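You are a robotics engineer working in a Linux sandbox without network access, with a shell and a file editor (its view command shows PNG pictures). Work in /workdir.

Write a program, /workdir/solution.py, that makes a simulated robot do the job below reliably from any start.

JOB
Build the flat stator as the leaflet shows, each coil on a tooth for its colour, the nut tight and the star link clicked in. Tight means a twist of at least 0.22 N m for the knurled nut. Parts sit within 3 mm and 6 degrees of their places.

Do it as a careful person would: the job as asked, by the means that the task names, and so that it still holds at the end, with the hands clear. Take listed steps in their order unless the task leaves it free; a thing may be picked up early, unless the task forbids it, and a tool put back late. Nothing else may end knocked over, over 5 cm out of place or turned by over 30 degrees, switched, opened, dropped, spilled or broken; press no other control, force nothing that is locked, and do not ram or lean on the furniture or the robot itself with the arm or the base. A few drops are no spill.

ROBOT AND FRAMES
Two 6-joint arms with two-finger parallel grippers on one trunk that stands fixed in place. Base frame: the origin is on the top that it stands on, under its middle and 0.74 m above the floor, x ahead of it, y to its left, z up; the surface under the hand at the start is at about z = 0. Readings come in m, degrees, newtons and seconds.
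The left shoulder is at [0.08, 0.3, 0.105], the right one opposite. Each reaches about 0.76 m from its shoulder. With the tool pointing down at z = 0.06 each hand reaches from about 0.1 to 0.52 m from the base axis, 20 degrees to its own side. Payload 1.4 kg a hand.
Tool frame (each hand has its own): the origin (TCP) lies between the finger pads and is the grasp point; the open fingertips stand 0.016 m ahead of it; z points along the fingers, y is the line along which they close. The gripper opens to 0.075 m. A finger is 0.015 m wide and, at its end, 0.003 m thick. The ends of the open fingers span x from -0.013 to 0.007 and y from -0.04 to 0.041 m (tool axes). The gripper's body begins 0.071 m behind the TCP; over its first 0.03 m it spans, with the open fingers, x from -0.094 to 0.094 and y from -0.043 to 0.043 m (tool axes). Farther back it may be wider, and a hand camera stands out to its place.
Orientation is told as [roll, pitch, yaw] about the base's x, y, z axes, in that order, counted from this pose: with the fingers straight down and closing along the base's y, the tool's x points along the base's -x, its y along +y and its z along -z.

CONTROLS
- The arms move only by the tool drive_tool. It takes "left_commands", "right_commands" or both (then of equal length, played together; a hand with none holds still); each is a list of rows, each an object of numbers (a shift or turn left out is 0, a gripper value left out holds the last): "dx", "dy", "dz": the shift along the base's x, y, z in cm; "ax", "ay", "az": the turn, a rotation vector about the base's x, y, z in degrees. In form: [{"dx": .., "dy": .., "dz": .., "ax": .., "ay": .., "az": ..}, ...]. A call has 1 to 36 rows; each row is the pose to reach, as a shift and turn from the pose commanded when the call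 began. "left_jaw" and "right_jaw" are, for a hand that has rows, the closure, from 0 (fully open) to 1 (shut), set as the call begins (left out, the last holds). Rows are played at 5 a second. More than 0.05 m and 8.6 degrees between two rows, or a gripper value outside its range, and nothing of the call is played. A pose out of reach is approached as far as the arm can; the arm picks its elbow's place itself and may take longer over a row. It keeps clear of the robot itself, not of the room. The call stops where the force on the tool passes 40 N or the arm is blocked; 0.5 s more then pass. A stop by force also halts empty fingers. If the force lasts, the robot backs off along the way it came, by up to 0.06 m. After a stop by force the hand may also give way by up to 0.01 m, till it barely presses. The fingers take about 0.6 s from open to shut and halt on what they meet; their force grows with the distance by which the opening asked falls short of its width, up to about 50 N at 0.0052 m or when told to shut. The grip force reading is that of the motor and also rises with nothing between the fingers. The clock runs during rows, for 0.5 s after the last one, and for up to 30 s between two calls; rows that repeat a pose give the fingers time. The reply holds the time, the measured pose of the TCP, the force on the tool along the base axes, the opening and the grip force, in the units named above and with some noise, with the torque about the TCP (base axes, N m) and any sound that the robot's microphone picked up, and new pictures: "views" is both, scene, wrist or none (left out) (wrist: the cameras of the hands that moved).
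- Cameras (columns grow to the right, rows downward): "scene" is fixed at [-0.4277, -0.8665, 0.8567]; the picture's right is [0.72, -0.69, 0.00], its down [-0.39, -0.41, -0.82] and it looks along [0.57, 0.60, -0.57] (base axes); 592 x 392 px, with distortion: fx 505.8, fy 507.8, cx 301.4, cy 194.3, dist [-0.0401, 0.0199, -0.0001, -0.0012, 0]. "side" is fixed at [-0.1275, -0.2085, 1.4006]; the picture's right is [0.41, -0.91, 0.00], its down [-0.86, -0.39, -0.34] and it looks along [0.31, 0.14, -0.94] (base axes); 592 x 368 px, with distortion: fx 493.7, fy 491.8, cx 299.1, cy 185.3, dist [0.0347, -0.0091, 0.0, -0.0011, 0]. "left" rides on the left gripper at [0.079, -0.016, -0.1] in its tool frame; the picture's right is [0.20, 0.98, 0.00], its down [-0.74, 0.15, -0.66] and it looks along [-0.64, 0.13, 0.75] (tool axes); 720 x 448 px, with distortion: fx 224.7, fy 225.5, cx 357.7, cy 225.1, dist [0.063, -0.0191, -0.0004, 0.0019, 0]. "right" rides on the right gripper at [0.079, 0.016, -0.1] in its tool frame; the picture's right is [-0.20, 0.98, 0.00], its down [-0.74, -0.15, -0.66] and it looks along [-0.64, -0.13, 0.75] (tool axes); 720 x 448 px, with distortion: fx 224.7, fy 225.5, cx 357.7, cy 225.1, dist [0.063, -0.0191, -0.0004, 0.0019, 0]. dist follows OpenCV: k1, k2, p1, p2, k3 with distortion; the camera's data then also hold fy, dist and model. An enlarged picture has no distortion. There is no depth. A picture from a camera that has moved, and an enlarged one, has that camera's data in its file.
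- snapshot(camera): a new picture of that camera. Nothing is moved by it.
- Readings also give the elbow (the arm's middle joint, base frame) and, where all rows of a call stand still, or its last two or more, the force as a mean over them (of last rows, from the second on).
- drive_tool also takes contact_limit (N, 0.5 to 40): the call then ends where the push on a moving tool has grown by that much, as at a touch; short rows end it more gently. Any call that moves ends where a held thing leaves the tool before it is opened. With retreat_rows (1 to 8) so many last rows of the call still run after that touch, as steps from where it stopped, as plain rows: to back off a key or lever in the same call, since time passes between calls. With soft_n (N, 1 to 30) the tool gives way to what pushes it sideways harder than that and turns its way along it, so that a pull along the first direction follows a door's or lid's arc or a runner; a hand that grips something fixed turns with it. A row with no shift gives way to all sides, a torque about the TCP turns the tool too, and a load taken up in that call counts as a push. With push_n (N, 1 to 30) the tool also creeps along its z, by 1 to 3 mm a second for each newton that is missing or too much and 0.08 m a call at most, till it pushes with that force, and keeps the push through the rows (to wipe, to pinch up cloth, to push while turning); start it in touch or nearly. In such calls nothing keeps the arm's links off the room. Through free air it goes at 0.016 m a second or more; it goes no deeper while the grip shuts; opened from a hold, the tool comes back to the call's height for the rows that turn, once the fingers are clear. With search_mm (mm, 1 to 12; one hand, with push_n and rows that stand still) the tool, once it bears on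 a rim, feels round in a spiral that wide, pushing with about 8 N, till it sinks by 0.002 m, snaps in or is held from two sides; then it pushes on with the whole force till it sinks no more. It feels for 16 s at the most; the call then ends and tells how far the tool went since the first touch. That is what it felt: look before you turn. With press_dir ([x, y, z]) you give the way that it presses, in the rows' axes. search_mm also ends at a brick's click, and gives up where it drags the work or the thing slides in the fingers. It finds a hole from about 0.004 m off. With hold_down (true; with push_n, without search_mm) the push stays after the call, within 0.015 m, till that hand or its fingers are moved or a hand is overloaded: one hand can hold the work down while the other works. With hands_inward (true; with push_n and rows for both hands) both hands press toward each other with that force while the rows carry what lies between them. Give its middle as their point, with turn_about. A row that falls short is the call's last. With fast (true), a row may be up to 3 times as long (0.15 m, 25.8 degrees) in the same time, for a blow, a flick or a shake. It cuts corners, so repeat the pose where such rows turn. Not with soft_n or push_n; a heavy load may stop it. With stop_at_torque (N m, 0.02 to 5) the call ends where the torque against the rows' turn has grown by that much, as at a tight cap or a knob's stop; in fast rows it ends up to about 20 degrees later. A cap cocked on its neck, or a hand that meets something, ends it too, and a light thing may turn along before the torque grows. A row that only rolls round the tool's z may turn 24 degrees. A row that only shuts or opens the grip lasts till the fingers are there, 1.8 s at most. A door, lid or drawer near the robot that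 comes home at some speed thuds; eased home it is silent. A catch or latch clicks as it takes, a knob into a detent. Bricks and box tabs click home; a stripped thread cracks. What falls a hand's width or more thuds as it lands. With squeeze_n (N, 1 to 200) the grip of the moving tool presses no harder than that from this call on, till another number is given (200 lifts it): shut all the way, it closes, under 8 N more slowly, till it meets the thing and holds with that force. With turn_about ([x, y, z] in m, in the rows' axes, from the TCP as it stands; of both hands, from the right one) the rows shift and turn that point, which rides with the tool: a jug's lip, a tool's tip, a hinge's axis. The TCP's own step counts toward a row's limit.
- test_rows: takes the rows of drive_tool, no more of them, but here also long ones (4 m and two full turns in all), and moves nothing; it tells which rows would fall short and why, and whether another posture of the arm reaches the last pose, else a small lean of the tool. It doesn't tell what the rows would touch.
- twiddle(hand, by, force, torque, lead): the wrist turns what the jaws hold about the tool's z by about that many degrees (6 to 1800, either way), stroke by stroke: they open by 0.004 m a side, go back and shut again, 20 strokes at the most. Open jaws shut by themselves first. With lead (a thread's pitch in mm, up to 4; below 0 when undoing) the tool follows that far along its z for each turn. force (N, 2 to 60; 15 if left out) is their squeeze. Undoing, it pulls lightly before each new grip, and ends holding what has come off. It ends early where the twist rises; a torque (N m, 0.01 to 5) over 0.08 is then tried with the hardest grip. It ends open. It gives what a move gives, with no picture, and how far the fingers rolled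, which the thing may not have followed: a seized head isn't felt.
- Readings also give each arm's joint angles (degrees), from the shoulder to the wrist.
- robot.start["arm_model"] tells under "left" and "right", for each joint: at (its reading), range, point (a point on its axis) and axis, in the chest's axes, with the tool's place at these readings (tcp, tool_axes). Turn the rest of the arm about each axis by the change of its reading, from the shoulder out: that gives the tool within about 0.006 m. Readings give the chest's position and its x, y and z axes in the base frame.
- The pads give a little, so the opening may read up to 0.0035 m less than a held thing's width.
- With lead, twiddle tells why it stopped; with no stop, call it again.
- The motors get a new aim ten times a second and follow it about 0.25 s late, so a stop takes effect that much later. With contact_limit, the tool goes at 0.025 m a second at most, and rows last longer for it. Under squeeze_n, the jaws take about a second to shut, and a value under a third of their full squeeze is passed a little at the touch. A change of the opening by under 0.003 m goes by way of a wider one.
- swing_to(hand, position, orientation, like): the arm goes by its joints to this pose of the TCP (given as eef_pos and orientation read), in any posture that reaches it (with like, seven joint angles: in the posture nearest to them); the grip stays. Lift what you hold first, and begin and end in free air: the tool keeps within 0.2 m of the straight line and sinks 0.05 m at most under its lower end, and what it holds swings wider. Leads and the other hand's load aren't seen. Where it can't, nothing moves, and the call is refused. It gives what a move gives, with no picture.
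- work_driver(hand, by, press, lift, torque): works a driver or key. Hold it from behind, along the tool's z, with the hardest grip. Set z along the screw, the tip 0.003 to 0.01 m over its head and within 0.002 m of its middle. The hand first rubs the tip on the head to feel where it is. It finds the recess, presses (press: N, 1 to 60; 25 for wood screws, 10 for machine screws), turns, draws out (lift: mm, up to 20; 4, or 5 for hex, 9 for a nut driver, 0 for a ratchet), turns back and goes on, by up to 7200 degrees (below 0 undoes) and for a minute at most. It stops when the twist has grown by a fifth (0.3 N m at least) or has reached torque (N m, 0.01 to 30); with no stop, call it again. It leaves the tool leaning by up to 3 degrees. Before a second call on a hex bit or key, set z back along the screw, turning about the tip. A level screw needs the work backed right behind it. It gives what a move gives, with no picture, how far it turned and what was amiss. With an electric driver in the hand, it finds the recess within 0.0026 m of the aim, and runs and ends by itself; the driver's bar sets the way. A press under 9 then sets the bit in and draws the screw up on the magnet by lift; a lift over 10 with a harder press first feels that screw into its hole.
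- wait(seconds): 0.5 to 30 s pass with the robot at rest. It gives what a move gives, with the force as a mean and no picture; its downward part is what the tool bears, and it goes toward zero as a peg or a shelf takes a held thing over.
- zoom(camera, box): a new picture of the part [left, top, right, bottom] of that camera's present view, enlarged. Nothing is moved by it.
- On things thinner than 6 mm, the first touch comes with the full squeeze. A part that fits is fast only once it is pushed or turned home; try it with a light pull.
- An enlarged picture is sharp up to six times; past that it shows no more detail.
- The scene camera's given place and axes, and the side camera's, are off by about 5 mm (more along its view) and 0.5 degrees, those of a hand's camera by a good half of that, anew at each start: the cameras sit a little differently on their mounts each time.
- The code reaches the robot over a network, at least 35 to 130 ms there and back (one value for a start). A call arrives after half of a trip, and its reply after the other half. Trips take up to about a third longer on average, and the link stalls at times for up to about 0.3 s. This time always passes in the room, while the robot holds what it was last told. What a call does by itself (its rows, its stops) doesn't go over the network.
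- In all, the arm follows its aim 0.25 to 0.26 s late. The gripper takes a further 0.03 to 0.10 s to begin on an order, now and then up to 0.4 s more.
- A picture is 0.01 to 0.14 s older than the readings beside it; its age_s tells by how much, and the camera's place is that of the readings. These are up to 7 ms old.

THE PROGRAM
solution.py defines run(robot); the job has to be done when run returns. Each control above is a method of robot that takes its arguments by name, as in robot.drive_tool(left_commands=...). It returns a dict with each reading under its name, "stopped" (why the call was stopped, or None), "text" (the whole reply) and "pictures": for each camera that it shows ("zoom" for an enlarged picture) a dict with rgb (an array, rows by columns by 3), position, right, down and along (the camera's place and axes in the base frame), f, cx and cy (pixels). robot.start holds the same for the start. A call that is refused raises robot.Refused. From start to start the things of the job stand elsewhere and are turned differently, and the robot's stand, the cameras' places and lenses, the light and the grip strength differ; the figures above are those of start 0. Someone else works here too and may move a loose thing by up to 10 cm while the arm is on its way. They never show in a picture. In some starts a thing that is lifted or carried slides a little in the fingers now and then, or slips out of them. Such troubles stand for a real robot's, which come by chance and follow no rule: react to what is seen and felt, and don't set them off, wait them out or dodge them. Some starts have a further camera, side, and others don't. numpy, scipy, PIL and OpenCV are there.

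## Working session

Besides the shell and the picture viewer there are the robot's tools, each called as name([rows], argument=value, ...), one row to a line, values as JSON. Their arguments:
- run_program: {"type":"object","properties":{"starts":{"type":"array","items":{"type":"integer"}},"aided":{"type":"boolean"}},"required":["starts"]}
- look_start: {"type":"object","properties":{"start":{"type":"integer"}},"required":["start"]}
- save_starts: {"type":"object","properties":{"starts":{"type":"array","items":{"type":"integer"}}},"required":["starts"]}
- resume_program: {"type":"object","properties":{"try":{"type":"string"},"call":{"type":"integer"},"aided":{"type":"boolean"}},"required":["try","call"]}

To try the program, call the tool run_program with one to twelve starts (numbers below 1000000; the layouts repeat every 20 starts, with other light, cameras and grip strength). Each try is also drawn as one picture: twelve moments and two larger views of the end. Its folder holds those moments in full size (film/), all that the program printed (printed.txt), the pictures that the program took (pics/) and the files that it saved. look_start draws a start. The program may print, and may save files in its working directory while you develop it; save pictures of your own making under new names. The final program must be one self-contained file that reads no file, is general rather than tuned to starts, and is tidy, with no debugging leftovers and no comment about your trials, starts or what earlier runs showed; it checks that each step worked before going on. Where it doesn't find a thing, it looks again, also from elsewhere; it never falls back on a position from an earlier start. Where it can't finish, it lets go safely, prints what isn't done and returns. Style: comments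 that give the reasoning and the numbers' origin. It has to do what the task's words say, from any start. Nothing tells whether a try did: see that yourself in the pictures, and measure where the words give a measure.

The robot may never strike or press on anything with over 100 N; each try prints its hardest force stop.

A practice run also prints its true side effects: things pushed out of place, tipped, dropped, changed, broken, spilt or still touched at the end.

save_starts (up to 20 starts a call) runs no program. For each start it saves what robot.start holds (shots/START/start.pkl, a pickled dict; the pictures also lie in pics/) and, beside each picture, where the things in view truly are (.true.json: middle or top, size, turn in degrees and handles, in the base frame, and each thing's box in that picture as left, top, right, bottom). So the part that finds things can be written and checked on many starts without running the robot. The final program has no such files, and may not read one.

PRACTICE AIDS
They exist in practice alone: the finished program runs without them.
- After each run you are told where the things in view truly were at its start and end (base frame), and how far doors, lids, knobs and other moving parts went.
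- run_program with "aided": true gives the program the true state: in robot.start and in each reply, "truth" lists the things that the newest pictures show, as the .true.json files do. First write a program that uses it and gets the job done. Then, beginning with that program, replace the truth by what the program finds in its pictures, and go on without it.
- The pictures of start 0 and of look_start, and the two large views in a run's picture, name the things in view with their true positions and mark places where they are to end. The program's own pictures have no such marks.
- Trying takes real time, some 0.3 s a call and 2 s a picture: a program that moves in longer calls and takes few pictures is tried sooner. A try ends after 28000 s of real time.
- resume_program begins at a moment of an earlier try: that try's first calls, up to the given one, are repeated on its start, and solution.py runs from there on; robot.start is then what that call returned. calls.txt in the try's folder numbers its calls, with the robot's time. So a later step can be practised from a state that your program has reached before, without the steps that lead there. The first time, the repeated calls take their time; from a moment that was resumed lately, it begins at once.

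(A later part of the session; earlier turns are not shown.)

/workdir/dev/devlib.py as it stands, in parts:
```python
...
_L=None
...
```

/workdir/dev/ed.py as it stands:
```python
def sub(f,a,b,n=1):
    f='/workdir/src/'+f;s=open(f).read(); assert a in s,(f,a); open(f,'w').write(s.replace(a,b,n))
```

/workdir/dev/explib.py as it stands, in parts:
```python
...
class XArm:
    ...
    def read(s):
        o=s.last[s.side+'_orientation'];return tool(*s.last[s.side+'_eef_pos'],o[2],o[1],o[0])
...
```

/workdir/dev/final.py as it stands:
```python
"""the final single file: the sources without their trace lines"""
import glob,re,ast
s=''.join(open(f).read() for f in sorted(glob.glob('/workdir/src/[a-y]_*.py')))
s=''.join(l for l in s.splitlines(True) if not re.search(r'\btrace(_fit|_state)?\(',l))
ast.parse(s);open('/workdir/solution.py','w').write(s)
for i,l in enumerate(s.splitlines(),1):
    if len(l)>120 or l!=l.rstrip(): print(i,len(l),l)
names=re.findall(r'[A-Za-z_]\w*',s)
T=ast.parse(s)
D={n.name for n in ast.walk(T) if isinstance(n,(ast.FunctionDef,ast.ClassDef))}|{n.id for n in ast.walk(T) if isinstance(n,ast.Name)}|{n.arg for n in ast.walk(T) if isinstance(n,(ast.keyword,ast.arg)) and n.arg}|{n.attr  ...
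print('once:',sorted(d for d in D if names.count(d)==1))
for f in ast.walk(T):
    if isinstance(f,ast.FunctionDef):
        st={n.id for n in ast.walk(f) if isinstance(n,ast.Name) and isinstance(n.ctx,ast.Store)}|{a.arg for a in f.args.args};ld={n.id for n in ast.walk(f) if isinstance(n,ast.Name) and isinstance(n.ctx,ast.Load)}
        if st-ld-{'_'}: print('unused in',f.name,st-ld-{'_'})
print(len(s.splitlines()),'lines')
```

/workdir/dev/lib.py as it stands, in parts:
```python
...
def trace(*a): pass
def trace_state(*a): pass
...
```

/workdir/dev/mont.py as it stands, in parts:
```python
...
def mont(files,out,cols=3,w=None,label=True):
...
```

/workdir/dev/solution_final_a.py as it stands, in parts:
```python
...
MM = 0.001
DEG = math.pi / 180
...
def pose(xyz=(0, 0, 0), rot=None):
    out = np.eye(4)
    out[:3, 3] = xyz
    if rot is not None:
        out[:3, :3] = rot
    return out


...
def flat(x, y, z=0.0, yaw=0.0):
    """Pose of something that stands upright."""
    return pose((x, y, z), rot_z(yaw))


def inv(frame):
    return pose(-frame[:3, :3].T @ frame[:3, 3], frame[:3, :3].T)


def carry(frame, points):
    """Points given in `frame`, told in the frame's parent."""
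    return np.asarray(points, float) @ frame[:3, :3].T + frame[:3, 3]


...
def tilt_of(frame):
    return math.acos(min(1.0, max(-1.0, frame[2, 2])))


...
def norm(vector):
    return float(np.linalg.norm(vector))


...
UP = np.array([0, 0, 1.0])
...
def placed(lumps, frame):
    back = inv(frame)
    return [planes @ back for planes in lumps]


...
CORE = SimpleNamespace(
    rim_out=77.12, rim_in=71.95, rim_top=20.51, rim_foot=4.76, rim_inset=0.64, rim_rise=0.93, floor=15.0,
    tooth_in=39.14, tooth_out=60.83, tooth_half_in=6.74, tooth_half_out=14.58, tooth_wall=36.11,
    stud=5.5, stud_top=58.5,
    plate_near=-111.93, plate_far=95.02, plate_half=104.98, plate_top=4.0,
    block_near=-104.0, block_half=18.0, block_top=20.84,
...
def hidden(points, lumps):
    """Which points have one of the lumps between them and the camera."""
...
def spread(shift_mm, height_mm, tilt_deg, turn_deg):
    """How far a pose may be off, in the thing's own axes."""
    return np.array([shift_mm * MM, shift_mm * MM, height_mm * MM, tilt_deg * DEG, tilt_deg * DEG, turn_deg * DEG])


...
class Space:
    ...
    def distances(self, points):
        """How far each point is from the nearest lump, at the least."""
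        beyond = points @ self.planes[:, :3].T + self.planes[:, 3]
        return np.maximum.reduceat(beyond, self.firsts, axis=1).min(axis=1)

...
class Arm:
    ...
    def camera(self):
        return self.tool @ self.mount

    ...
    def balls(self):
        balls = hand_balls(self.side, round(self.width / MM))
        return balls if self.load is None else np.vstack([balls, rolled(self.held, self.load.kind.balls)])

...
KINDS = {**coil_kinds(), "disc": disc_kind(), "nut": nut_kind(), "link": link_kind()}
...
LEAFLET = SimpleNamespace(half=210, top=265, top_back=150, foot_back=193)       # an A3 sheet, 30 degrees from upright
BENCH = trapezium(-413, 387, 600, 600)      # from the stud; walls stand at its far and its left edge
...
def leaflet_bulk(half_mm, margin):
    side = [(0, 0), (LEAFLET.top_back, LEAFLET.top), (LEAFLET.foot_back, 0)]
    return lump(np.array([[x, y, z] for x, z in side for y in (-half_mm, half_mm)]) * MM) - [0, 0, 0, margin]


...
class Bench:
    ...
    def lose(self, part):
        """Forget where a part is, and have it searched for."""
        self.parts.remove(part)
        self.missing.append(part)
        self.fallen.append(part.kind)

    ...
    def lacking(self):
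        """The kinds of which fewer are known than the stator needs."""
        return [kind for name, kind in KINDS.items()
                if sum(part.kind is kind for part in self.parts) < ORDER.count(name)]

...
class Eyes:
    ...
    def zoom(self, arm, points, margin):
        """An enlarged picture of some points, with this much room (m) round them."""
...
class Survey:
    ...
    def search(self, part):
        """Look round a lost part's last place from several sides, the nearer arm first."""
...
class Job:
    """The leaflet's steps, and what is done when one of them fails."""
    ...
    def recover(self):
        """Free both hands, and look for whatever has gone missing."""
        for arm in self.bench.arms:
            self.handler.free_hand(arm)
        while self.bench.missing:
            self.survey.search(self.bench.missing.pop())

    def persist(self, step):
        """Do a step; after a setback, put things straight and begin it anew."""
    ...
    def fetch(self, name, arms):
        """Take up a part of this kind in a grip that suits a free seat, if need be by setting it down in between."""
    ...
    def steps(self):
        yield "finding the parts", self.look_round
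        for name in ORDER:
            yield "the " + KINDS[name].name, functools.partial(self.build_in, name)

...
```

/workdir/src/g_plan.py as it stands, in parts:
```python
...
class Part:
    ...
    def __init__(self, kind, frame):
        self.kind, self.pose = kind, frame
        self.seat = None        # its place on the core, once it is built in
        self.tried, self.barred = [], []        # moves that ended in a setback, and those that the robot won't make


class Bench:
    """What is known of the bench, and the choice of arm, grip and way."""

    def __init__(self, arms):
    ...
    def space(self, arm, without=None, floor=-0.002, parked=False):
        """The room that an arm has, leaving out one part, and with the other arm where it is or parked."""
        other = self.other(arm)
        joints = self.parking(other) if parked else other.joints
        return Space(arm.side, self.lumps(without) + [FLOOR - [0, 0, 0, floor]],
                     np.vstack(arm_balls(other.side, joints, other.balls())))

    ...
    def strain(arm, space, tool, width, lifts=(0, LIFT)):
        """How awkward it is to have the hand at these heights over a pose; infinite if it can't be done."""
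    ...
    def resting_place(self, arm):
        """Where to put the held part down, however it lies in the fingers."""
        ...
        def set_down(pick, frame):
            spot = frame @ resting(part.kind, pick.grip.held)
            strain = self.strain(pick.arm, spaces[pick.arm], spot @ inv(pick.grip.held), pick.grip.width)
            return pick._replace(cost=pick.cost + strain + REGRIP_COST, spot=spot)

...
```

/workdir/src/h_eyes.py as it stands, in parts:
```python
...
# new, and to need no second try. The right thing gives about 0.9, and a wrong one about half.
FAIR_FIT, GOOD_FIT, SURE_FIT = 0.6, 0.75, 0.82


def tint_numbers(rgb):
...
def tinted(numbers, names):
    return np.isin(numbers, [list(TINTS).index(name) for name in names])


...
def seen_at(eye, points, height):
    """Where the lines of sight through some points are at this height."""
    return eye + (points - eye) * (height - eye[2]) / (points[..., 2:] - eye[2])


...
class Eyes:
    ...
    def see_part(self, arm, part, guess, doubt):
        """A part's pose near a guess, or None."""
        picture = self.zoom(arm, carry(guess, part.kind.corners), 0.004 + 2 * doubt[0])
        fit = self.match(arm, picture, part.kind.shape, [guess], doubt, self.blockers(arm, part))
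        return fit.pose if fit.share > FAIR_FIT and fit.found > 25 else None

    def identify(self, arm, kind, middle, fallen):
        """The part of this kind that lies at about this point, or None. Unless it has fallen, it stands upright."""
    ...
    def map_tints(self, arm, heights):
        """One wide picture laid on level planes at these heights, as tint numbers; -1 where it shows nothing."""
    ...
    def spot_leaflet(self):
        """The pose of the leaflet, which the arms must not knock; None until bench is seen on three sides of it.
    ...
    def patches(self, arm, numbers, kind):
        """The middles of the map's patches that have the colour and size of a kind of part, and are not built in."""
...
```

View /workdir/dev/m.png

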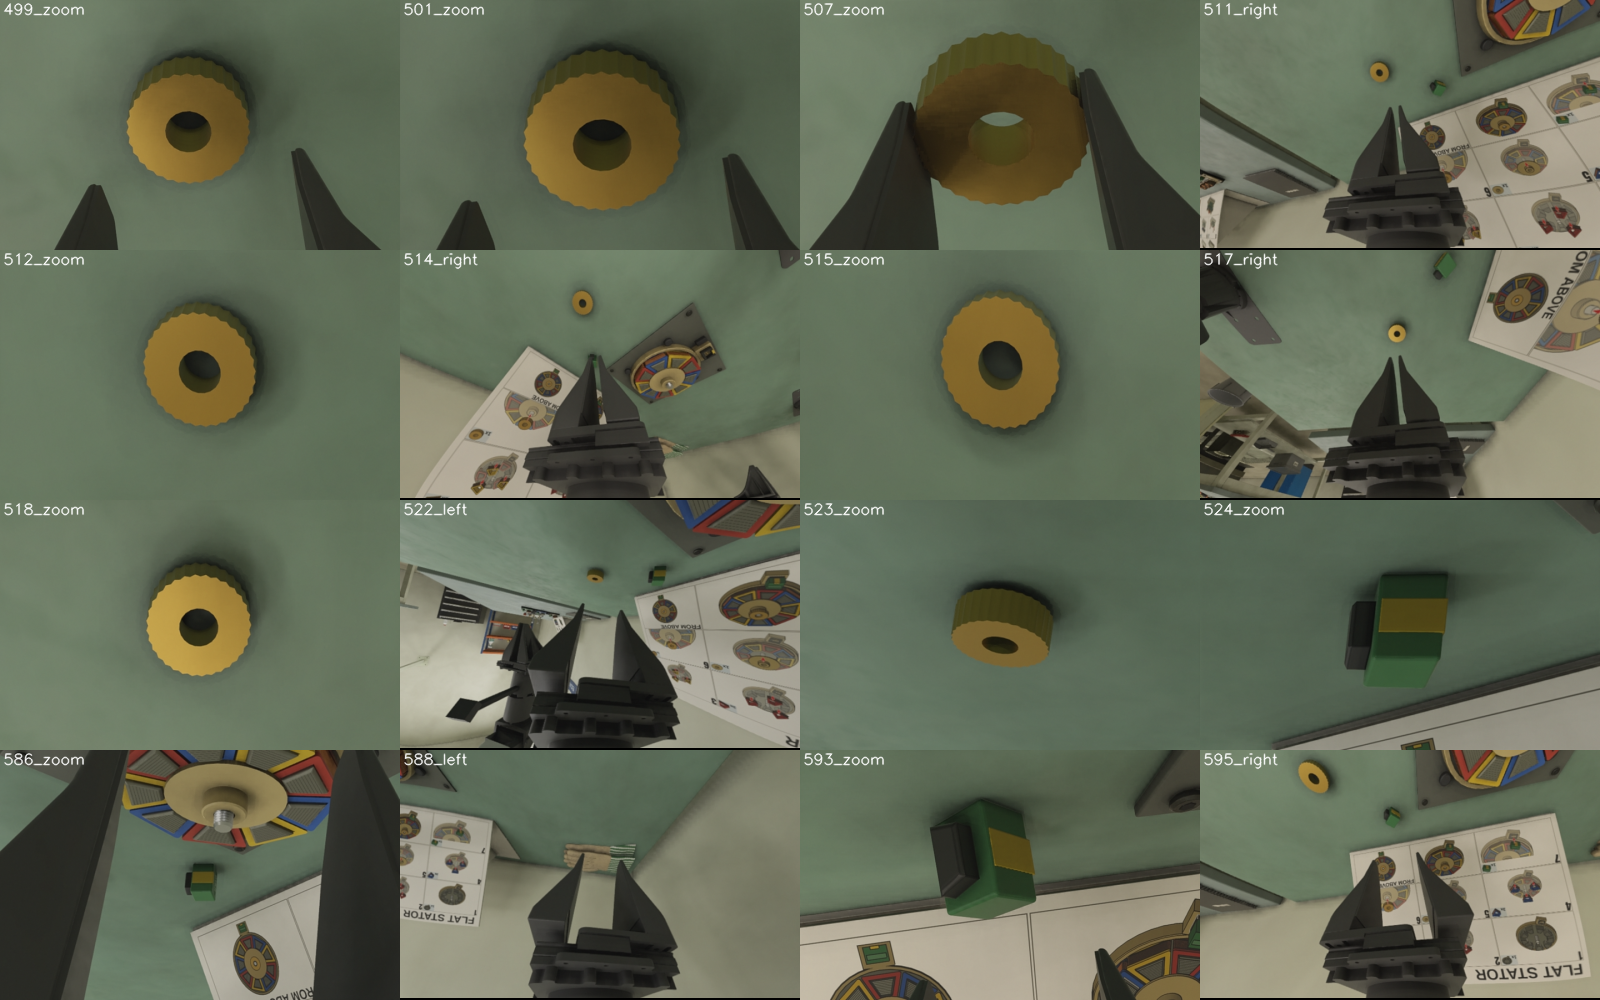

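View /workdir/dev/m2.png

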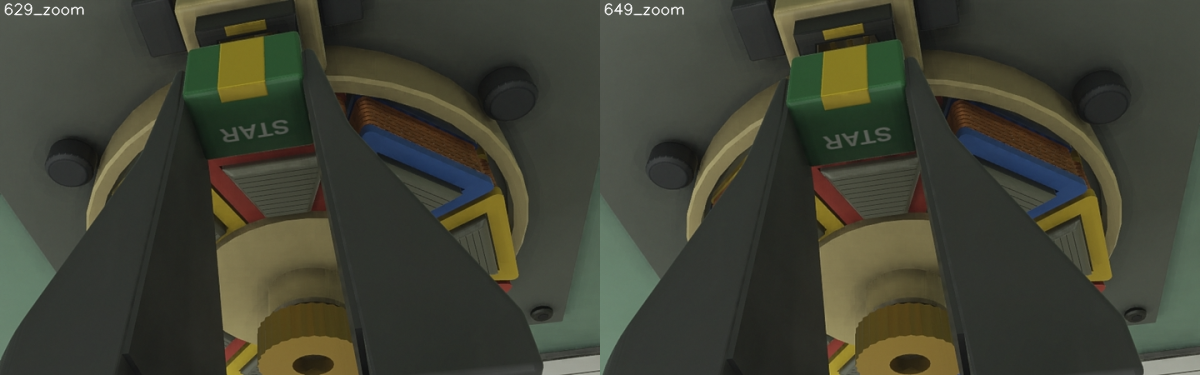

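```bash
cd /workdir/dev; grep -n "def patches" -A62 ../src/*.py | cut -d- -f3- | cut -c1-150; grep -n "def recover" -A10 ../src/l_job.py; cat ../exp/res3.py; cat ed.py; python3 - <<'E'
import glob
from mont import mont
fs=sorted(f for f in glob.glob('../runs/035_start303/pics/*zoom.png'))
calls=[l.split() for l in open('../runs/035_start303/calls.txt')]
ts=[float(c[1]) for c in calls if c[-1]=='zoom']
sel=[f for f,t in zip(fs,ts) if 425<t<490]
mont(sel[::2][:12],'m2.png',4,360)
E
```

```text
../src/h_eyes.py:277:    def patches(self, arm, numbers, kind):
        """The middles of the map's patches that have the colour and size of a kind of part, and are not built in."""
        mask, eye = np.uint8(tinted(numbers, kind.tints)), arm.camera[:3, 3]
        for part in self.bench.parts:
            if part.seat and part.kind.tints == kind.tints:
                corners = seen_at(eye, carry(part.pose, part.kind.corners * [1.2, 1.2, 1]), self.MAP_HEIGHT)
                cv2.fillConvexPoly(mask, cv2.convexHull(np.int32((corners - self.MAP[0, 0])[:, :2] / self.MAP_CELL)), 0)
        if kind is KINDS["disc"]:       # the core's rim has the same colour, but is thin
            mask = cv2.morphologyEx(mask, cv2.MORPH_OPEN, np.ones((7, 7), np.uint8))
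        mask = cv2.morphologyEx(mask, cv2.MORPH_CLOSE, np.ones((5, 5), np.uint8))
        _, _, stats, middles = cv2.connectedComponentsWithStats(mask)
        return [self.MAP[0, 0] + [*(middle * self.MAP_CELL), self.MAP_HEIGHT]
                for area, middle in zip(stats[1:, cv2.CC_STAT_AREA], middles[1:])
                if 0.4 < area * (self.MAP_CELL / kind.radius) ** 2 < 7]

    def spot_parts(self, arm):
        """Look at each unexplained patch in the colour of a lacking part, and keep the parts that prove real."""
        bench, eye = self.bench, arm.camera[:3, 3]
        floor, numbers = self.map_tints(arm, [0.0, self.MAP_HEIGHT])
        self.bare |= tinted(floor, ["bench"])
        leaflet = self.spot_leaflet()
        bench.leaflet = bench.leaflet if leaflet is None else leaflet
        # The parts printed on the leaflet are passed over; until it is found, all that is right behind the core.
        leaflet = bench.core @ flat(0.17, 0) if bench.leaflet is None else bench.leaflet
        prints = placed([leaflet_bulk(LEAFLET.half, 0.0)], inv(arm.camera) @ leaflet)

        def known(kind, place):
            slack = kind.radius + 0.03 * norm(place - eye)
            return any(norm(part.pose[:2, 3] - place[:2]) < slack
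                       for part in bench.parts if part.kind.tints == kind.tints and not part.seat)

        for kind in bench.lacking():
            fallen = kind in bench.fallen
            for place in self.patches(arm, numbers, kind):
                on_bench = carry(inv(bench.core), place)[:2] / MM
                if ((on_bench < BENCH[0]).any() or (on_bench > BENCH[2]).any() or known(kind, place)
                        or hidden(carry(inv(arm.camera), [place]), prints)[0]):
                    continue
                high = seen_at(eye, place, CORE.tooth_wall * MM)
                if norm(high[:2] - bench.core[:2, 3]) > CORE.rim_out * MM:
                    part = self.identify(arm, kind, place, fallen)
                else:
                    part = self.identify(arm, kind, high, fallen) if fallen else None
                if part and not known(kind, part.pose[:3, 3]) and not any(
                        norm(gap(part.pose, other.pose)[:3]) < 0.012 for other in bench.parts):
                    trace("found", kind.name, part.pose[:3, 3] / MM, tilt_of(part.pose) / DEG)
                    bench.parts.append(part)
15:    def recover(self):
16-        """Free both hands, and look for whatever has gone missing."""
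17-        for arm in self.bench.arms:
18-            self.handler.free_hand(arm)
19-        while self.bench.missing:
20-            self.survey.search(self.bench.missing.pop())
21-
22-    def persist(self, step):
23-        """Do a step; after a setback, put things straight and begin it anew."""
24-        for attempt in range(8):
25-            try:

def run(robot):
    job=load_state(STATE);[setattr(a,"rests",getattr(a,"rests",math.inf)) for a in job.bench.arms];n=sum(bool(p.seat) for p in job.bench.parts)
    for name,step in list(job.steps())[1+n:1+n+COUNT]:
        if not job.persist(step): print('Not done',name);break
        trace_state(job)
    job.persist(job.hands_away)
COUNT=2
def sub(f,a,b,n=1):
    f='/workdir/src/'+f;s=open(f).read(); assert a in s,(f,a); open(f,'w').write(s.replace(a,b,n))
```

View /workdir/dev/m2.png

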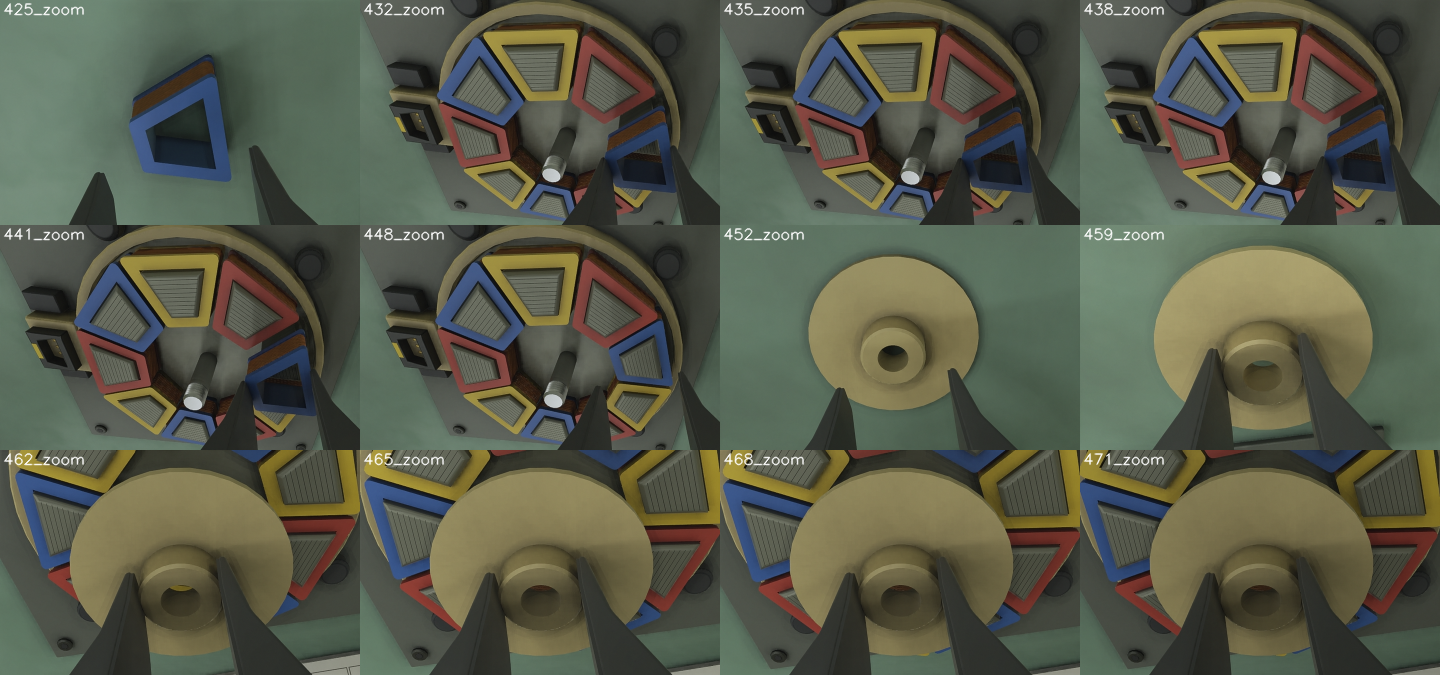

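```bash
cd /workdir/dev; python3 - <<'E'
from ed import sub
sub('h_eyes.py','''    def patches(self, arm, numbers, kind):
        """The middles of the map's patches that have the colour and size of a kind of part, and are not built in."""
        mask, eye = np.uint8(tinted(numbers, kind.tints)), arm.camera[:3, 3]
        for part in self.bench.parts:
            if part.seat and part.kind.tints == kind.tints:
''','''    def patches(self, arm, numbers, kind, without):
        """The middles of the map's patches that have the colour and size of a kind of part, some parts blotted out."""
        mask, eye = np.uint8(tinted(numbers, kind.tints)), arm.camera[:3, 3]
        for part in without:
            if part.kind.tints == kind.tints:
''')
s=open('/workdir/src/h_eyes.py').read()
i=s.index('    def spot_parts(self, arm):')
print(repr(s[-120:]))
s=s[:i]+'''    def explained(self, arm, kind, place):
        """Whether a known loose part of this kind's colour lies at about this place."""
        slack = kind.radius + SIGHT_ERROR * norm(place - arm.camera[:3, 3])
        return any(norm(part.pose[:2, 3] - place[:2]) < slack
                   for part in self.bench.parts if part.kind.tints == kind.tints and not part.seat)

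    def suspects(self, arm, numbers, kind):
        """The places that are worth a closer look for a part of this kind."""
        bench = self.bench
        places = self.patches(arm, numbers, kind, [part for part in bench.parts if part.seat])
        yield from (place for place in places if not self.explained(arm, kind, place))
        if kind in bench.fallen:        # it may lie against a part of its colour, or in that part's place
            places = self.patches(arm, numbers, kind, bench.parts) + places
            yield from (place for place in places if kind in bench.lacking() and self.explained(arm, kind, place))

    def admit(self, arm, part):
        """Keep a part unless its place is taken. That is checked: what falls can knock another part away."""
        far = SIGHT_ERROR * norm(part.middle - arm.camera[:3, 3])
        for other in self.bench.parts[:]:
            twin = other.kind is part.kind
            if norm(part.middle - other.middle) < 0.012 + far * twin:
                if twin or other.seat or self.see_part(arm, other, other.pose, spread(7, 7, 5, 5)) is not None:
                    return
                trace("displaced", other.kind.name)
                self.bench.lose(other)
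        trace("found", part.kind.name, part.pose[:3, 3] / MM, tilt_of(part.pose) / DEG)
        self.bench.parts.append(part)

    def spot_parts(self, arm):
        """Look at the patches in the colours of the lacking parts, and keep the parts that prove real."""
        bench = self.bench
        floor, numbers = self.map_tints(arm, [0.0, self.MAP_HEIGHT])
        self.bare |= tinted(floor, ["bench"])
        leaflet = self.spot_leaflet()
        bench.leaflet = bench.leaflet if leaflet is None else leaflet
        # The parts printed on the leaflet are passed over; until it is found, all that is right behind the core.
        leaflet = bench.core @ flat(0.17, 0) if bench.leaflet is None else bench.leaflet
        prints = placed([leaflet_bulk(LEAFLET.half, 0.0)], inv(arm.camera) @ leaflet)
        for kind in (kind for kind in KINDS.values() if kind in bench.lacking()):
            fallen = kind in bench.fallen
            for place in self.suspects(arm, numbers, kind):
                on_bench = carry(inv(bench.core), place)[:2] / MM
                if ((on_bench < BENCH[0]).any() or (on_bench > BENCH[2]).any()
                        or hidden(carry(inv(arm.camera), [place]), prints)[0]):
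                    continue
                high = seen_at(arm.camera[:3, 3], place, CORE.tooth_wall * MM)
                if norm(high[:2] - bench.core[:2, 3]) > CORE.rim_out * MM:
                    part = self.identify(arm, kind, place, fallen)
                else:
                    part = self.identify(arm, kind, high, fallen) if fallen else None
                if part and (fallen or not self.explained(arm, kind, part.pose[:3, 3])):
                    self.admit(arm, part)
'''
open('/workdir/src/h_eyes.py','w').write(s)
sub('h_eyes.py','''FAIR_FIT, GOOD_FIT, SURE_FIT = 0.6, 0.75, 0.82
''','''FAIR_FIT, GOOD_FIT, SURE_FIT = 0.6, 0.75, 0.82
SIGHT_ERROR = 0.03      # a line of sight may be off by nearly 2 degrees, which is this share of its length
''')
sub('l_job.py','''        while self.bench.missing:
            self.survey.search(self.bench.missing.pop())
''','''        for _ in range(len(self.bench.missing)):
            self.survey.search(self.bench.missing.pop(0))
''')
E
grep -ln "^class Part:" ../src/*.py
```

```text
'trace("found", kind.name, part.pose[:3, 3] / MM, tilt_of(part.pose) / DEG)\n                    bench.parts.append(part)\n'
../src/g_plan.py
```

```bash
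cd /workdir/dev; python3 - <<'E'
from ed import sub
sub('g_plan.py','''and those that the robot won't make
''','''and those that the robot won't make

    @property
    def middle(self):
        return carry(self.pose, UP * self.kind.height / 2)
''')
E
cat > ../exp/crowd.py <<'E'

def run(robot):
    job=Job(robot);B=job.bench;steps=list(job.steps())
    job.persist(steps.pop(0)[1]);trace_state(job)
    def of(n): return [p for p in B.parts if p.kind is KINDS[n] and not p.seat]
    def show(tag,*ns): print(tag,'|',{n:[(p.middle/MM).round().astype(int).tolist() for p in of(n)] for n in ns},'call',len(_L.calls))
    def beside(name,anchor_name):
        m=job.fetch(name,B.arms);arm=m.arm;p=arm.load;sp=B.space(arm,parked=True);C=[]
        for a in of(anchor_name):
            if a is p: continue
            A=carry(a.pose,a.kind.balls[:,:3])[:,:2]
            for way in range(0,360,30):
                for yaw in range(0,360,30):
                    for d in np.arange(0.028,0.06,0.001):
                        f=flat(*(a.pose[:2,3]+d*np.array([math.cos(way*DEG),math.sin(way*DEG)])),0,yaw*DEG)
                        if sp.distances(carry(f,p.kind.balls[:,:3]+[0,0,0.008])).min()>0.003 and cdist(A,carry(f,p.kind.balls[:,:3])[:,:2]).min()>0.007: break
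                    C.append((B.strain(arm,sp,f@inv(arm.held),arm.width)+d*200,f))
        c,f=min(C,key=lambda c:c[0])
        if c==math.inf: f=B.resting_place(arm);print('no place beside')
        job.handler.set_down(arm,f);show('put '+name+' beside '+anchor_name,name,anchor_name)
        B.lose(p);job.recover();show('  after',name,anchor_name)
    def instead(name,other):
        p,o=of(name)[0],of(other)[0];show(name+' in place of '+other,name,other)
        o.pose=p.pose.copy();B.lose(p);job.recover();show('  after',name,other)
    for f,a in ((beside,('red','red')),(beside,('yellow','nut')),(instead,('nut','link')),(instead,('yellow','nut'))):
        job.persist(lambda:f(*a));trace_state(job)
    while steps and job.persist(steps[0][1]): steps.pop(0);trace_state(job)
    job.persist(job.hands_away);print('left',[n for n,_ in steps])
E
python3 final.py && ./mk.sh exp/crowd.py
```

```text
once: ['Exception', 'default', 'dict', 'endpoint', 'f_scale', 'filter', 'id', 'loss', 'str']
2108 lines
```

run_program(starts=[308,303,306,310])

```text
start 308: the program ran to its end; ended at 845 s after 642 calls; force stops 0; side effects: none; picture: runs/036_start308/film.png
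truly, at the start (base frame, m): coil middle [0.361, 0.267, 0.01], turned -167.0 degrees; coil middle [0.438, -0.15, 0.01], turned -8.0 degrees; coil middle [0.113, 0.024, 0.01], turned 103.0 degrees; coil middle [0.262, -0.305, 0.01], turned -152.0 degrees; coil middle [0.437, 0.02, 0.01], turned 9.0 degrees; coil middle [0.255, 0.008, 0.01], turned 132.0 degrees; coil middle [0.117, 0.158, 0.01], turned -37.0 degrees; coil middle [0.36, 0.026, 0.01], turned 160.0 degrees; coil middle [0.151, -0.26, 0.01], turned 78.0 degrees; clamp disc middle [0.404, 0.137, 0.008], turned 120.0 degrees; knurled nut middle [0.268, -0.495, 0.007], turned -92.0 degrees; star link middle [0.337, -0.393, 0.012], turned -140.0 degrees; leaflet middle [0.575, -0.213, 0.133], turned -90.0 degrees; stator core middle [0.305, -0.15, 0.031], turned -90.0 degrees; work gloves middle [0.574, 0.298, 0.013], turned -82.0 degrees
truly, at the end (base frame, m): coil middle [0.268, -0.15, 0.024], turned 180.0 degrees; coil middle [0.309, -0.101, 0.024], turned 100.0 degrees; coil middle [0.28, -0.117, 0.024], turned 140.0 degrees; coil middle [0.343, -0.106, 0.024], turned 60.0 degrees; coil middle [0.365, -0.167, 0.024], turned -20.0 degrees; coil middle [0.365, -0.134, 0.024], turned 20.0 degrees; coil middle [0.343, -0.193, 0.024], turned -60.0 degrees; coil middle [0.28, -0.182, 0.024], turned -140.0 degrees; coil middle [0.309, -0.199, 0.024], turned -100.0 degrees; clamp disc middle [0.318, -0.15, 0.041], turned 118.0 degrees; knurled nut middle [0.318, -0.15, 0.056], turned 70.0 degrees; star link middle [0.227, -0.15, 0.033], turned -90.0 degrees; work gloves middle [0.574, 0.298, 0.013], turned -82.0 degrees; stator core middle [0.305, -0.15, 0.031], turned -90.0 degrees; leaflet middle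 [0.575, -0.213, 0.133], turned -90.0 degrees
Setback: the red coil is not where it was.
put red beside red | {'red': [[122, 163, 10], [93, 120, 10], [160, -319, 10]]} call 94
  after | {'red': [[122, 163, 10], [160, -319, 10], [97, 122, 10]]} call 101
put yellow beside nut | {'yellow': [[438, -157, 10], [441, 15, 10], [256, -467, 10]], 'nut': [[257, -504, 7]]} call 118
  after | {'yellow': [[438, -157, 10], [441, 15, 10], [255, -468, 10]], 'nut': [[257, -504, 7]]} call 122
nut in place of link | {'nut': [[257, -504, 7]], 'link': [[331, -401, 12]]} call 122
  after | {'nut': [[253, -503, 7]], 'link': [[325, -402, 12]]} call 127
yellow in place of nut | {'yellow': [[438, -157, 10], [441, 15, 10], [255, -468, 10]], 'nut': [[253, -503, 7]]} call 127
  after | {'yellow': [[441, 15, 10], [255, -468, 10], [436, -160, 10]], 'nut': []} call 136
left []
calls 643 wall 865 cpu 90

start 303: the program ran to its end; ended at 1020 s after 734 calls; force stops 0; side effects: none; picture: runs/036_start303/film.png
truly, at the start (base frame, m): coil middle [0.382, 0.065, 0.01], turned 84.0 degrees; coil middle [0.275, -0.259, 0.01], turned 145.0 degrees; coil middle [0.292, 0.175, 0.01], turned -146.0 degrees; coil middle [0.373, -0.267, 0.01], turned -12.0 degrees; coil middle [0.389, 0.173, 0.01], turned -91.0 degrees; coil middle [0.374, -0.474, 0.01], turned -160.0 degrees; coil middle [0.09, 0.139, 0.01], turned 120.0 degrees; coil middle [0.455, 0.209, 0.01], turned -159.0 degrees; coil middle [0.154, -0.347, 0.01], turned -121.0 degrees; clamp disc middle [0.176, -0.043, 0.008], turned 39.0 degrees; knurled nut middle [0.453, -0.398, 0.007], turned 100.0 degrees; star link middle [0.433, -0.317, 0.012], turned -15.0 degrees; stator core middle [0.355, -0.1, 0.031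], turned -90.0 degrees; work gloves middle [0.624, 0.348, 0.013], turned -82.0 degrees; leaflet middle [0.596, -0.086, 0.133], turned -87.0 degrees
truly, at the end (base frame, m): coil middle [0.318, -0.1, 0.024], turned -180.0 degrees; coil middle [0.33, -0.132, 0.024], turned -140.0 degrees; coil middle [0.33, -0.068, 0.024], turned 140.0 degrees; coil middle [0.393, -0.144, 0.024], turned -60.0 degrees; coil middle [0.415, -0.117, 0.024], turned -20.0 degrees; coil middle [0.36, -0.149, 0.024], turned -100.0 degrees; coil middle [0.393, -0.057, 0.024], turned 60.0 degrees; coil middle [0.36, -0.051, 0.024], turned 100.0 degrees; coil middle [0.415, -0.083, 0.024], turned 20.0 degrees; clamp disc middle [0.367, -0.1, 0.041], turned 37.0 degrees; knurled nut middle [0.368, -0.1, 0.056], turned -140.0 degrees; star link middle [0.277, -0.1, 0.033], turned -90.0 degrees; work gloves middle [0.624, 0.348, 0.013], turned -82.0 degrees; stator core middle [0.354, -0.1, 0.031], turned -90.0 degrees
Setback: the red coil is not where it was.
put red beside red | {'red': [[384, 65, 10], [91, 148, 10], [123, 127, 10]]} call 94
  after | {'red': [[384, 65, 10], [91, 148, 10], [128, 129, 10]]} call 118
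put yellow beside nut | {'yellow': [[394, 174, 10], [461, 209, 10], [461, -374, 10]], 'nut': [[444, -405, 7]]} call 134
  after | {'yellow': [[394, 174, 10], [461, 209, 10], [461, -376, 10]], 'nut': [[444, -405, 7]]} call 137
nut in place of link | {'nut': [[444, -405, 7]], 'link': [[425, -321, 12]]} call 137
  after | {'nut': [[442, -408, 7]], 'link': [[424, -326, 12]]} call 148
yellow in place of nut | {'yellow': [[394, 174, 10], [461, 209, 10], [461, -376, 10]], 'nut': [[442, -408, 7]]} call 148
  after | {'yellow': [[461, 209, 10], [461, -376, 10], [391, 172, 10]], 'nut': []} call 158
Setback: the red coil has slipped out of the fingers.
Setback: the knurled nut is not where it was.
left []
calls 735 wall 1087 cpu 143

start 306: the program ran to its end; ended at 941 s after 689 calls; force stops 0; side effects: none; picture: runs/036_start306/film.png
truly, at the start (base frame, m): coil middle [0.431, 0.186, 0.01], turned 35.0 degrees; coil middle [0.124, 0.06, 0.01], turned 59.0 degrees; coil middle [0.141, 0.357, 0.01], turned -176.0 degrees; coil middle [0.313, -0.375, 0.01], turned -168.0 degrees; coil middle [0.395, 0.252, 0.01], turned -82.0 degrees; coil middle [0.196, -0.246, 0.01], turned 96.0 degrees; coil middle [0.124, 0.208, 0.01], turned 3.0 degrees; coil middle [0.291, 0.261, 0.01], turned -14.0 degrees; coil middle [0.404, -0.233, 0.01], turned 52.0 degrees; clamp disc middle [0.316, 0.399, 0.008], turned -85.0 degrees; knurled nut middle [0.363, -0.134, 0.007], turned -73.0 degrees; star link middle [0.359, -0.298, 0.012], turned 123.0 degrees; stator core middle [0.305, 0.05, 0.031], turned -90.0 degrees; leaflet middle [0.58, 0.067, 0.133], turned -90.0 degrees; work gloves middle [0.574, 0.498, 0.013], turned -82.0 degrees
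truly, at the end (base frame, m): coil middle [0.343, 0.093, 0.024], turned 60.0 degrees; coil middle [0.311, 0.099, 0.024], turned 100.0 degrees; coil middle [0.366, 0.067, 0.024], turned 19.0 degrees; coil middle [0.343, 0.007, 0.024], turned -60.0 degrees; coil middle [0.31, 0.001, 0.024], turned -100.0 degrees; coil middle [0.269, 0.051, 0.024], turned 180.0 degrees; coil middle [0.28, 0.019, 0.024], turned -140.0 degrees; coil middle [0.28, 0.083, 0.024], turned 140.0 degrees; clamp disc middle [0.319, 0.051, 0.041], turned -66.0 degrees; knurled nut middle [0.319, 0.05, 0.056], turned -1.0 degrees; star link middle [0.228, 0.051, 0.033], turned -91.0 degrees; work gloves middle [0.574, 0.498, 0.013], turned -82.0 degrees; stator core middle [0.305, 0.05, 0.031], turned -90.0 degrees
put red beside red | {'red': [[173, 207, 10], [130, 207, 10], [310, -387, 10]]} call 86
  after | {'red': [[130, 207, 10], [310, -387, 10], [165, 214, 10]]} call 89
no place beside
put yellow beside nut | {'yellow': [[139, 61, 10], [403, 247, 10], [299, 258, 10]], 'nut': [[365, -140, 7]]} call 105
  after | {'yellow': [[403, 247, 10], [299, 258, 10], [141, 63, 10]], 'nut': [[365, -140, 7]]} call 109
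nut in place of link | {'nut': [[365, -140, 7]], 'link': [[360, -306, 12]]} call 109
  after | {'nut': [[362, -145, 7]], 'link': [[357, -310, 12]]} call 116
yellow in place of nut | {'yellow': [[403, 247, 10], [299, 258, 10], [141, 63, 10]], 'nut': [[362, -145, 7]]} call 116
  after | {'yellow': [[299, 258, 10], [141, 63, 10], [398, 232, 10]], 'nut': [[403, 247, 7]]} call 123
Setback: the yellow coil is not where it was.
Setback: the knurled nut is not where it was.
left []
calls 690 wall 947 cpu 90

start 310: the program ran to its end; ended at 883 s after 656 calls; force stops 0; side effects: none; picture: runs/036_start310/film.png
truly, at the start (base frame, m): coil middle [0.153, 0.225, 0.01], turned 64.0 degrees; coil middle [0.021, -0.125, 0.01], turned -123.0 degrees; coil middle [0.373, 0.207, 0.01], turned 141.0 degrees; coil middle [0.127, -0.179, 0.01], turned 118.0 degrees; coil middle [0.301, 0.418, 0.01], turned -50.0 degrees; coil middle [0.324, -0.237, 0.01], turned 96.0 degrees; coil middle [0.269, 0.328, 0.01], turned -62.0 degrees; coil middle [0.14, -0.021, 0.01], turned -4.0 degrees; coil middle [0.392, -0.11, 0.01], turned -110.0 degrees; clamp disc middle [0.383, 0.318, 0.008], turned -7.0 degrees; knurled nut middle [0.238, -0.113, 0.007], turned 94.0 degrees; star link middle [0.306, -0.146, 0.012], turned -23.0 degrees; leaflet middle [0.57, 0.077, 0.133], turned -87.0 degrees; stator core middle [0.305, 0.05, 0.031], turned -90.0 degrees; work gloves middle [0.574, 0.498, 0.013], turned -82.0 degrees
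truly, at the end (base frame, m): coil middle [0.343, 0.093, 0.024], turned 60.0 degrees; coil middle [0.365, 0.033, 0.024], turned -20.0 degrees; coil middle [0.365, 0.067, 0.024], turned 20.0 degrees; coil middle [0.268, 0.051, 0.024], turned -180.0 degrees; coil middle [0.28, 0.018, 0.024], turned -140.0 degrees; coil middle [0.28, 0.082, 0.024], turned 140.0 degrees; coil middle [0.343, 0.007, 0.024], turned -60.0 degrees; coil middle [0.31, 0.1, 0.024], turned 100.0 degrees; coil middle [0.309, 0.001, 0.024], turned -100.0 degrees; clamp disc middle [0.318, 0.05, 0.041], turned -8.0 degrees; knurled nut middle [0.318, 0.05, 0.056], turned 78.0 degrees; star link middle [0.227, 0.05, 0.033], turned -90.0 degrees; work gloves middle [0.574, 0.498, 0.013], turned -82.0 degrees; stator core middle [0.305, 0.05, 0.031], turned -90.0 degrees
put red beside red | {'red': [[157, 223, 10], [160, -162, 10], [128, -181, 10]]} call 86
  after | {'red': [[157, 223, 10], [128, -181, 10]]} call 107
put yellow beside nut | {'yellow': [[204, -116, 10], [305, 415, 10], [20, -126, 10]], 'nut': [[241, -116, 7]]} call 121
  after | {'yellow': [[305, 415, 10], [20, -126, 10], [202, -116, 10]], 'nut': [[241, -116, 7]]} call 127
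nut in place of link | {'nut': [[241, -116, 7]], 'link': [[310, -149, 12]]} call 127
  after | {'nut': [[240, -119, 12]], 'link': [[308, -151, 12]]} call 139
yellow in place of nut | {'yellow': [[305, 415, 10], [20, -126, 10], [202, -116, 10]], 'nut': [[240, -119, 12]]} call 139
  after | {'yellow': [[20, -126, 10], [202, -116, 10], [302, 417, 10]], 'nut': []} call 149
Setback: the star link won't go on.
left []
calls 657 wall 937 cpu 109
```

```bash
cd /workdir/runs/036_start310; n=$(grep -n STATE trace.txt | tail -2 | head -1 | cut -d: -f1); tail -n +$n trace.txt | grep -v -E " fit " | cut -c1-150 | head -90; cat ../../dev/why.py
```

```text
557 STATE
561 pick star link right 0 0.00 [-2.4  1.6 -2.  -0.8  0.5  0.4]
563  down [-1.  -0.2  1.7  0.2  0.1 -0.3] [ 0.6 -0.2  1.1]
564  shut 25.20 [-0.4  0.5  1.2]
566  held 25.20 [-0.6  0.7  0.7 -0.1  0.9 -0.3]
569  line [-0.6 -3.2 20.  -0.3  0.1 -0.3] [-2.2 -4.2 -0.4]
572  line [-0.7 -1.2 11.9 -0.4 -0.1 -0.2] [-2.5 -4.4 -0.7]
575  line [-1.2 -0.3  8.3 -0.2 -0.1 -0.2] [1.1 2.3 0.6]
578  line [-1.   0.4  9.1 -0.  -0.  -0. ] [-1.5 -1.1 -2.1]
579  enter [-1.5  0.9  4.2  0.2 -0.1  0.4] [2.7 2.8 6.5]
582  line [ 0.1  1.  10.   0.2 -0.1  0.1] [-1.5 -1.2 -1.8]
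585  line [ 0.1  1.1 10.   0.2 -0.2  0.1] [-0.3 -1.4 -2.3]
588  line [-0.   0.8 11.7  0.1  0.   0.2] [-1.9 -2.5 -1.4]
589  enter [-0.3 -0.1  3.6  0.  -0.   0.2] [ 0.5 -1.   4.5]
592  line [ 0.9  0.4 11.2  0.1  0.3  0.1] [-1.9 -3.7 -1.2]
595  line [ 1.   0.5 11.2  0.   0.3  0.2] [-0.5 -1.1  0.1]
598  line [-0.8 -2.   9.3 -0.4  0.3 -0. ] [3.  3.3 0.1]
601  line [-0.6 -0.7 10.1 -0.2  0.1  0.1] [-0.5 -2.5 -0.9]
602  enter [-0.1 -0.3  3.5  0.2 -0.1  0. ] [4.1 2.8 8.3]
605  line [ 0.5  0.7 10.2  0.2 -0.4  0.2] [-1.1 -1.7 -1.7]
608  line [-0.2 -0.2 11.4 -0.  -0.2 -0.2] [-2.2 -3.2 -0.6]
609  enter [-0.7  0.1  3.7  0.1 -0.3 -0.1] [2.5 2.8 8.3]
612  line [ 0.1  0.3 11.3  0.  -0.3 -0.1] [-1.7 -2.6 -0.8]
613  enter [-0.  -0.8  3.8 -0.1 -0.2 -0.2] [2.  2.1 5.9]
616  line [-0.2 -0.2 10.4 -0.1 -0.3 -0.1] [-0.4 -1.5 -1.3]
617  enter [ 0.3  0.   3.6 -0.  -0.4 -0.1] [2.5 2.6 5.9]
618 SETBACK the star link won't go on
623  set 0.00 [-0.6 -1.1 -0.7 -0.4  0.2  0. ] [ 0.3 -0.3  1.2]
633 pick star link right 0 0.00 [-0.7  0.8 -1.5 -0.6  0.7  0.2]
635  down [-1.5  0.5  2.2  0.3  0.1 -0.2] [-1.1 -1.9  1.2]
636  shut 19.30 [-0.4  0.2  1.7]
638  held 19.30 [-0.7  0.8  0.8  0.   1.   0. ]
641  line [-0.7 -2.6 19.2 -1.  -0.1  0.3] [-2.2 -4.5 -0.9]
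644  line [ 0.2 -1.9 11.1 -1.5  0.   0.1] [0.7 2.7 0.1]
647  line [ 0.1 -1.2  8.7 -0.7 -0.   0.1] [0.9 4.5 0.6]
650  line [-0.2 -0.4  9.2 -0.6  0.   0.3] [ 0.3  1.6 -0.3]
651  enter [-0.4 -0.1  1.4 -0.4 -0.1  0.2] [2.1 3.4 3.3]
652  push [-0.4  0.1 -0.8 -0.1 -0.2  0.2] [ 1.8  4.6 11.3] snap
655 STATE
"""why.py NNN[_startS] [lines before]: setbacks, stops and sounds of a run"""
from util import *;import re
n=int(sys.argv[2]) if len(sys.argv)>2 else 1
for d in sorted(glob.glob(f'/workdir/runs/{sys.argv[1]}'+('' if '_' in sys.argv[1] else '_*')),key=lambda d:int(d.split('start')[1])):
    if not os.path.exists(d+'/log.pkl'): continue
    C=pickle.load(open(d+'/log.pkl','rb'));T=open(d+'/trace.txt').read().splitlines();E=[]
    for i,(name,kw,r) in enumerate(C):
        x=[l for l in r.get('text','').splitlines() if not re.match(r'(t:|head|left_|right_|chest|.*joints allow|picture|.*\.png|.*stops so far)',l)] if name not in('zoom','snapshot','start','test_rows') and 'every row' not in r.get('text','') else []
        if 'stop_at_torque' in kw: continue
        if r.get('stopped') or x or 'refused' in r:
            s='left' if 'left_commands' in kw or kw.get('hand')=='left' else 'right'
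            E.append((i,0,f"{i}   <{s} {r.get(s+'_eef_pos')} w{r.get(s+'_width')} {r.get('stopped') or ''} {r.get('refused','')} {' '.join(x)}"[:200]))
    keep=set()
    for k,l in enumerate(T):
        if 'SETBACK' in l: keep|=set(range(max(0,k-n),k+1))
        if 'SLID' in l or 'NOTE' in l: keep.add(k)
    E+=[(int(T[k].split()[0]),k+1,T[k][:150]) for k in keep]
    print('==',d[14:],len(C),'calls')
    for e in sorted(E): print(e[2])
```

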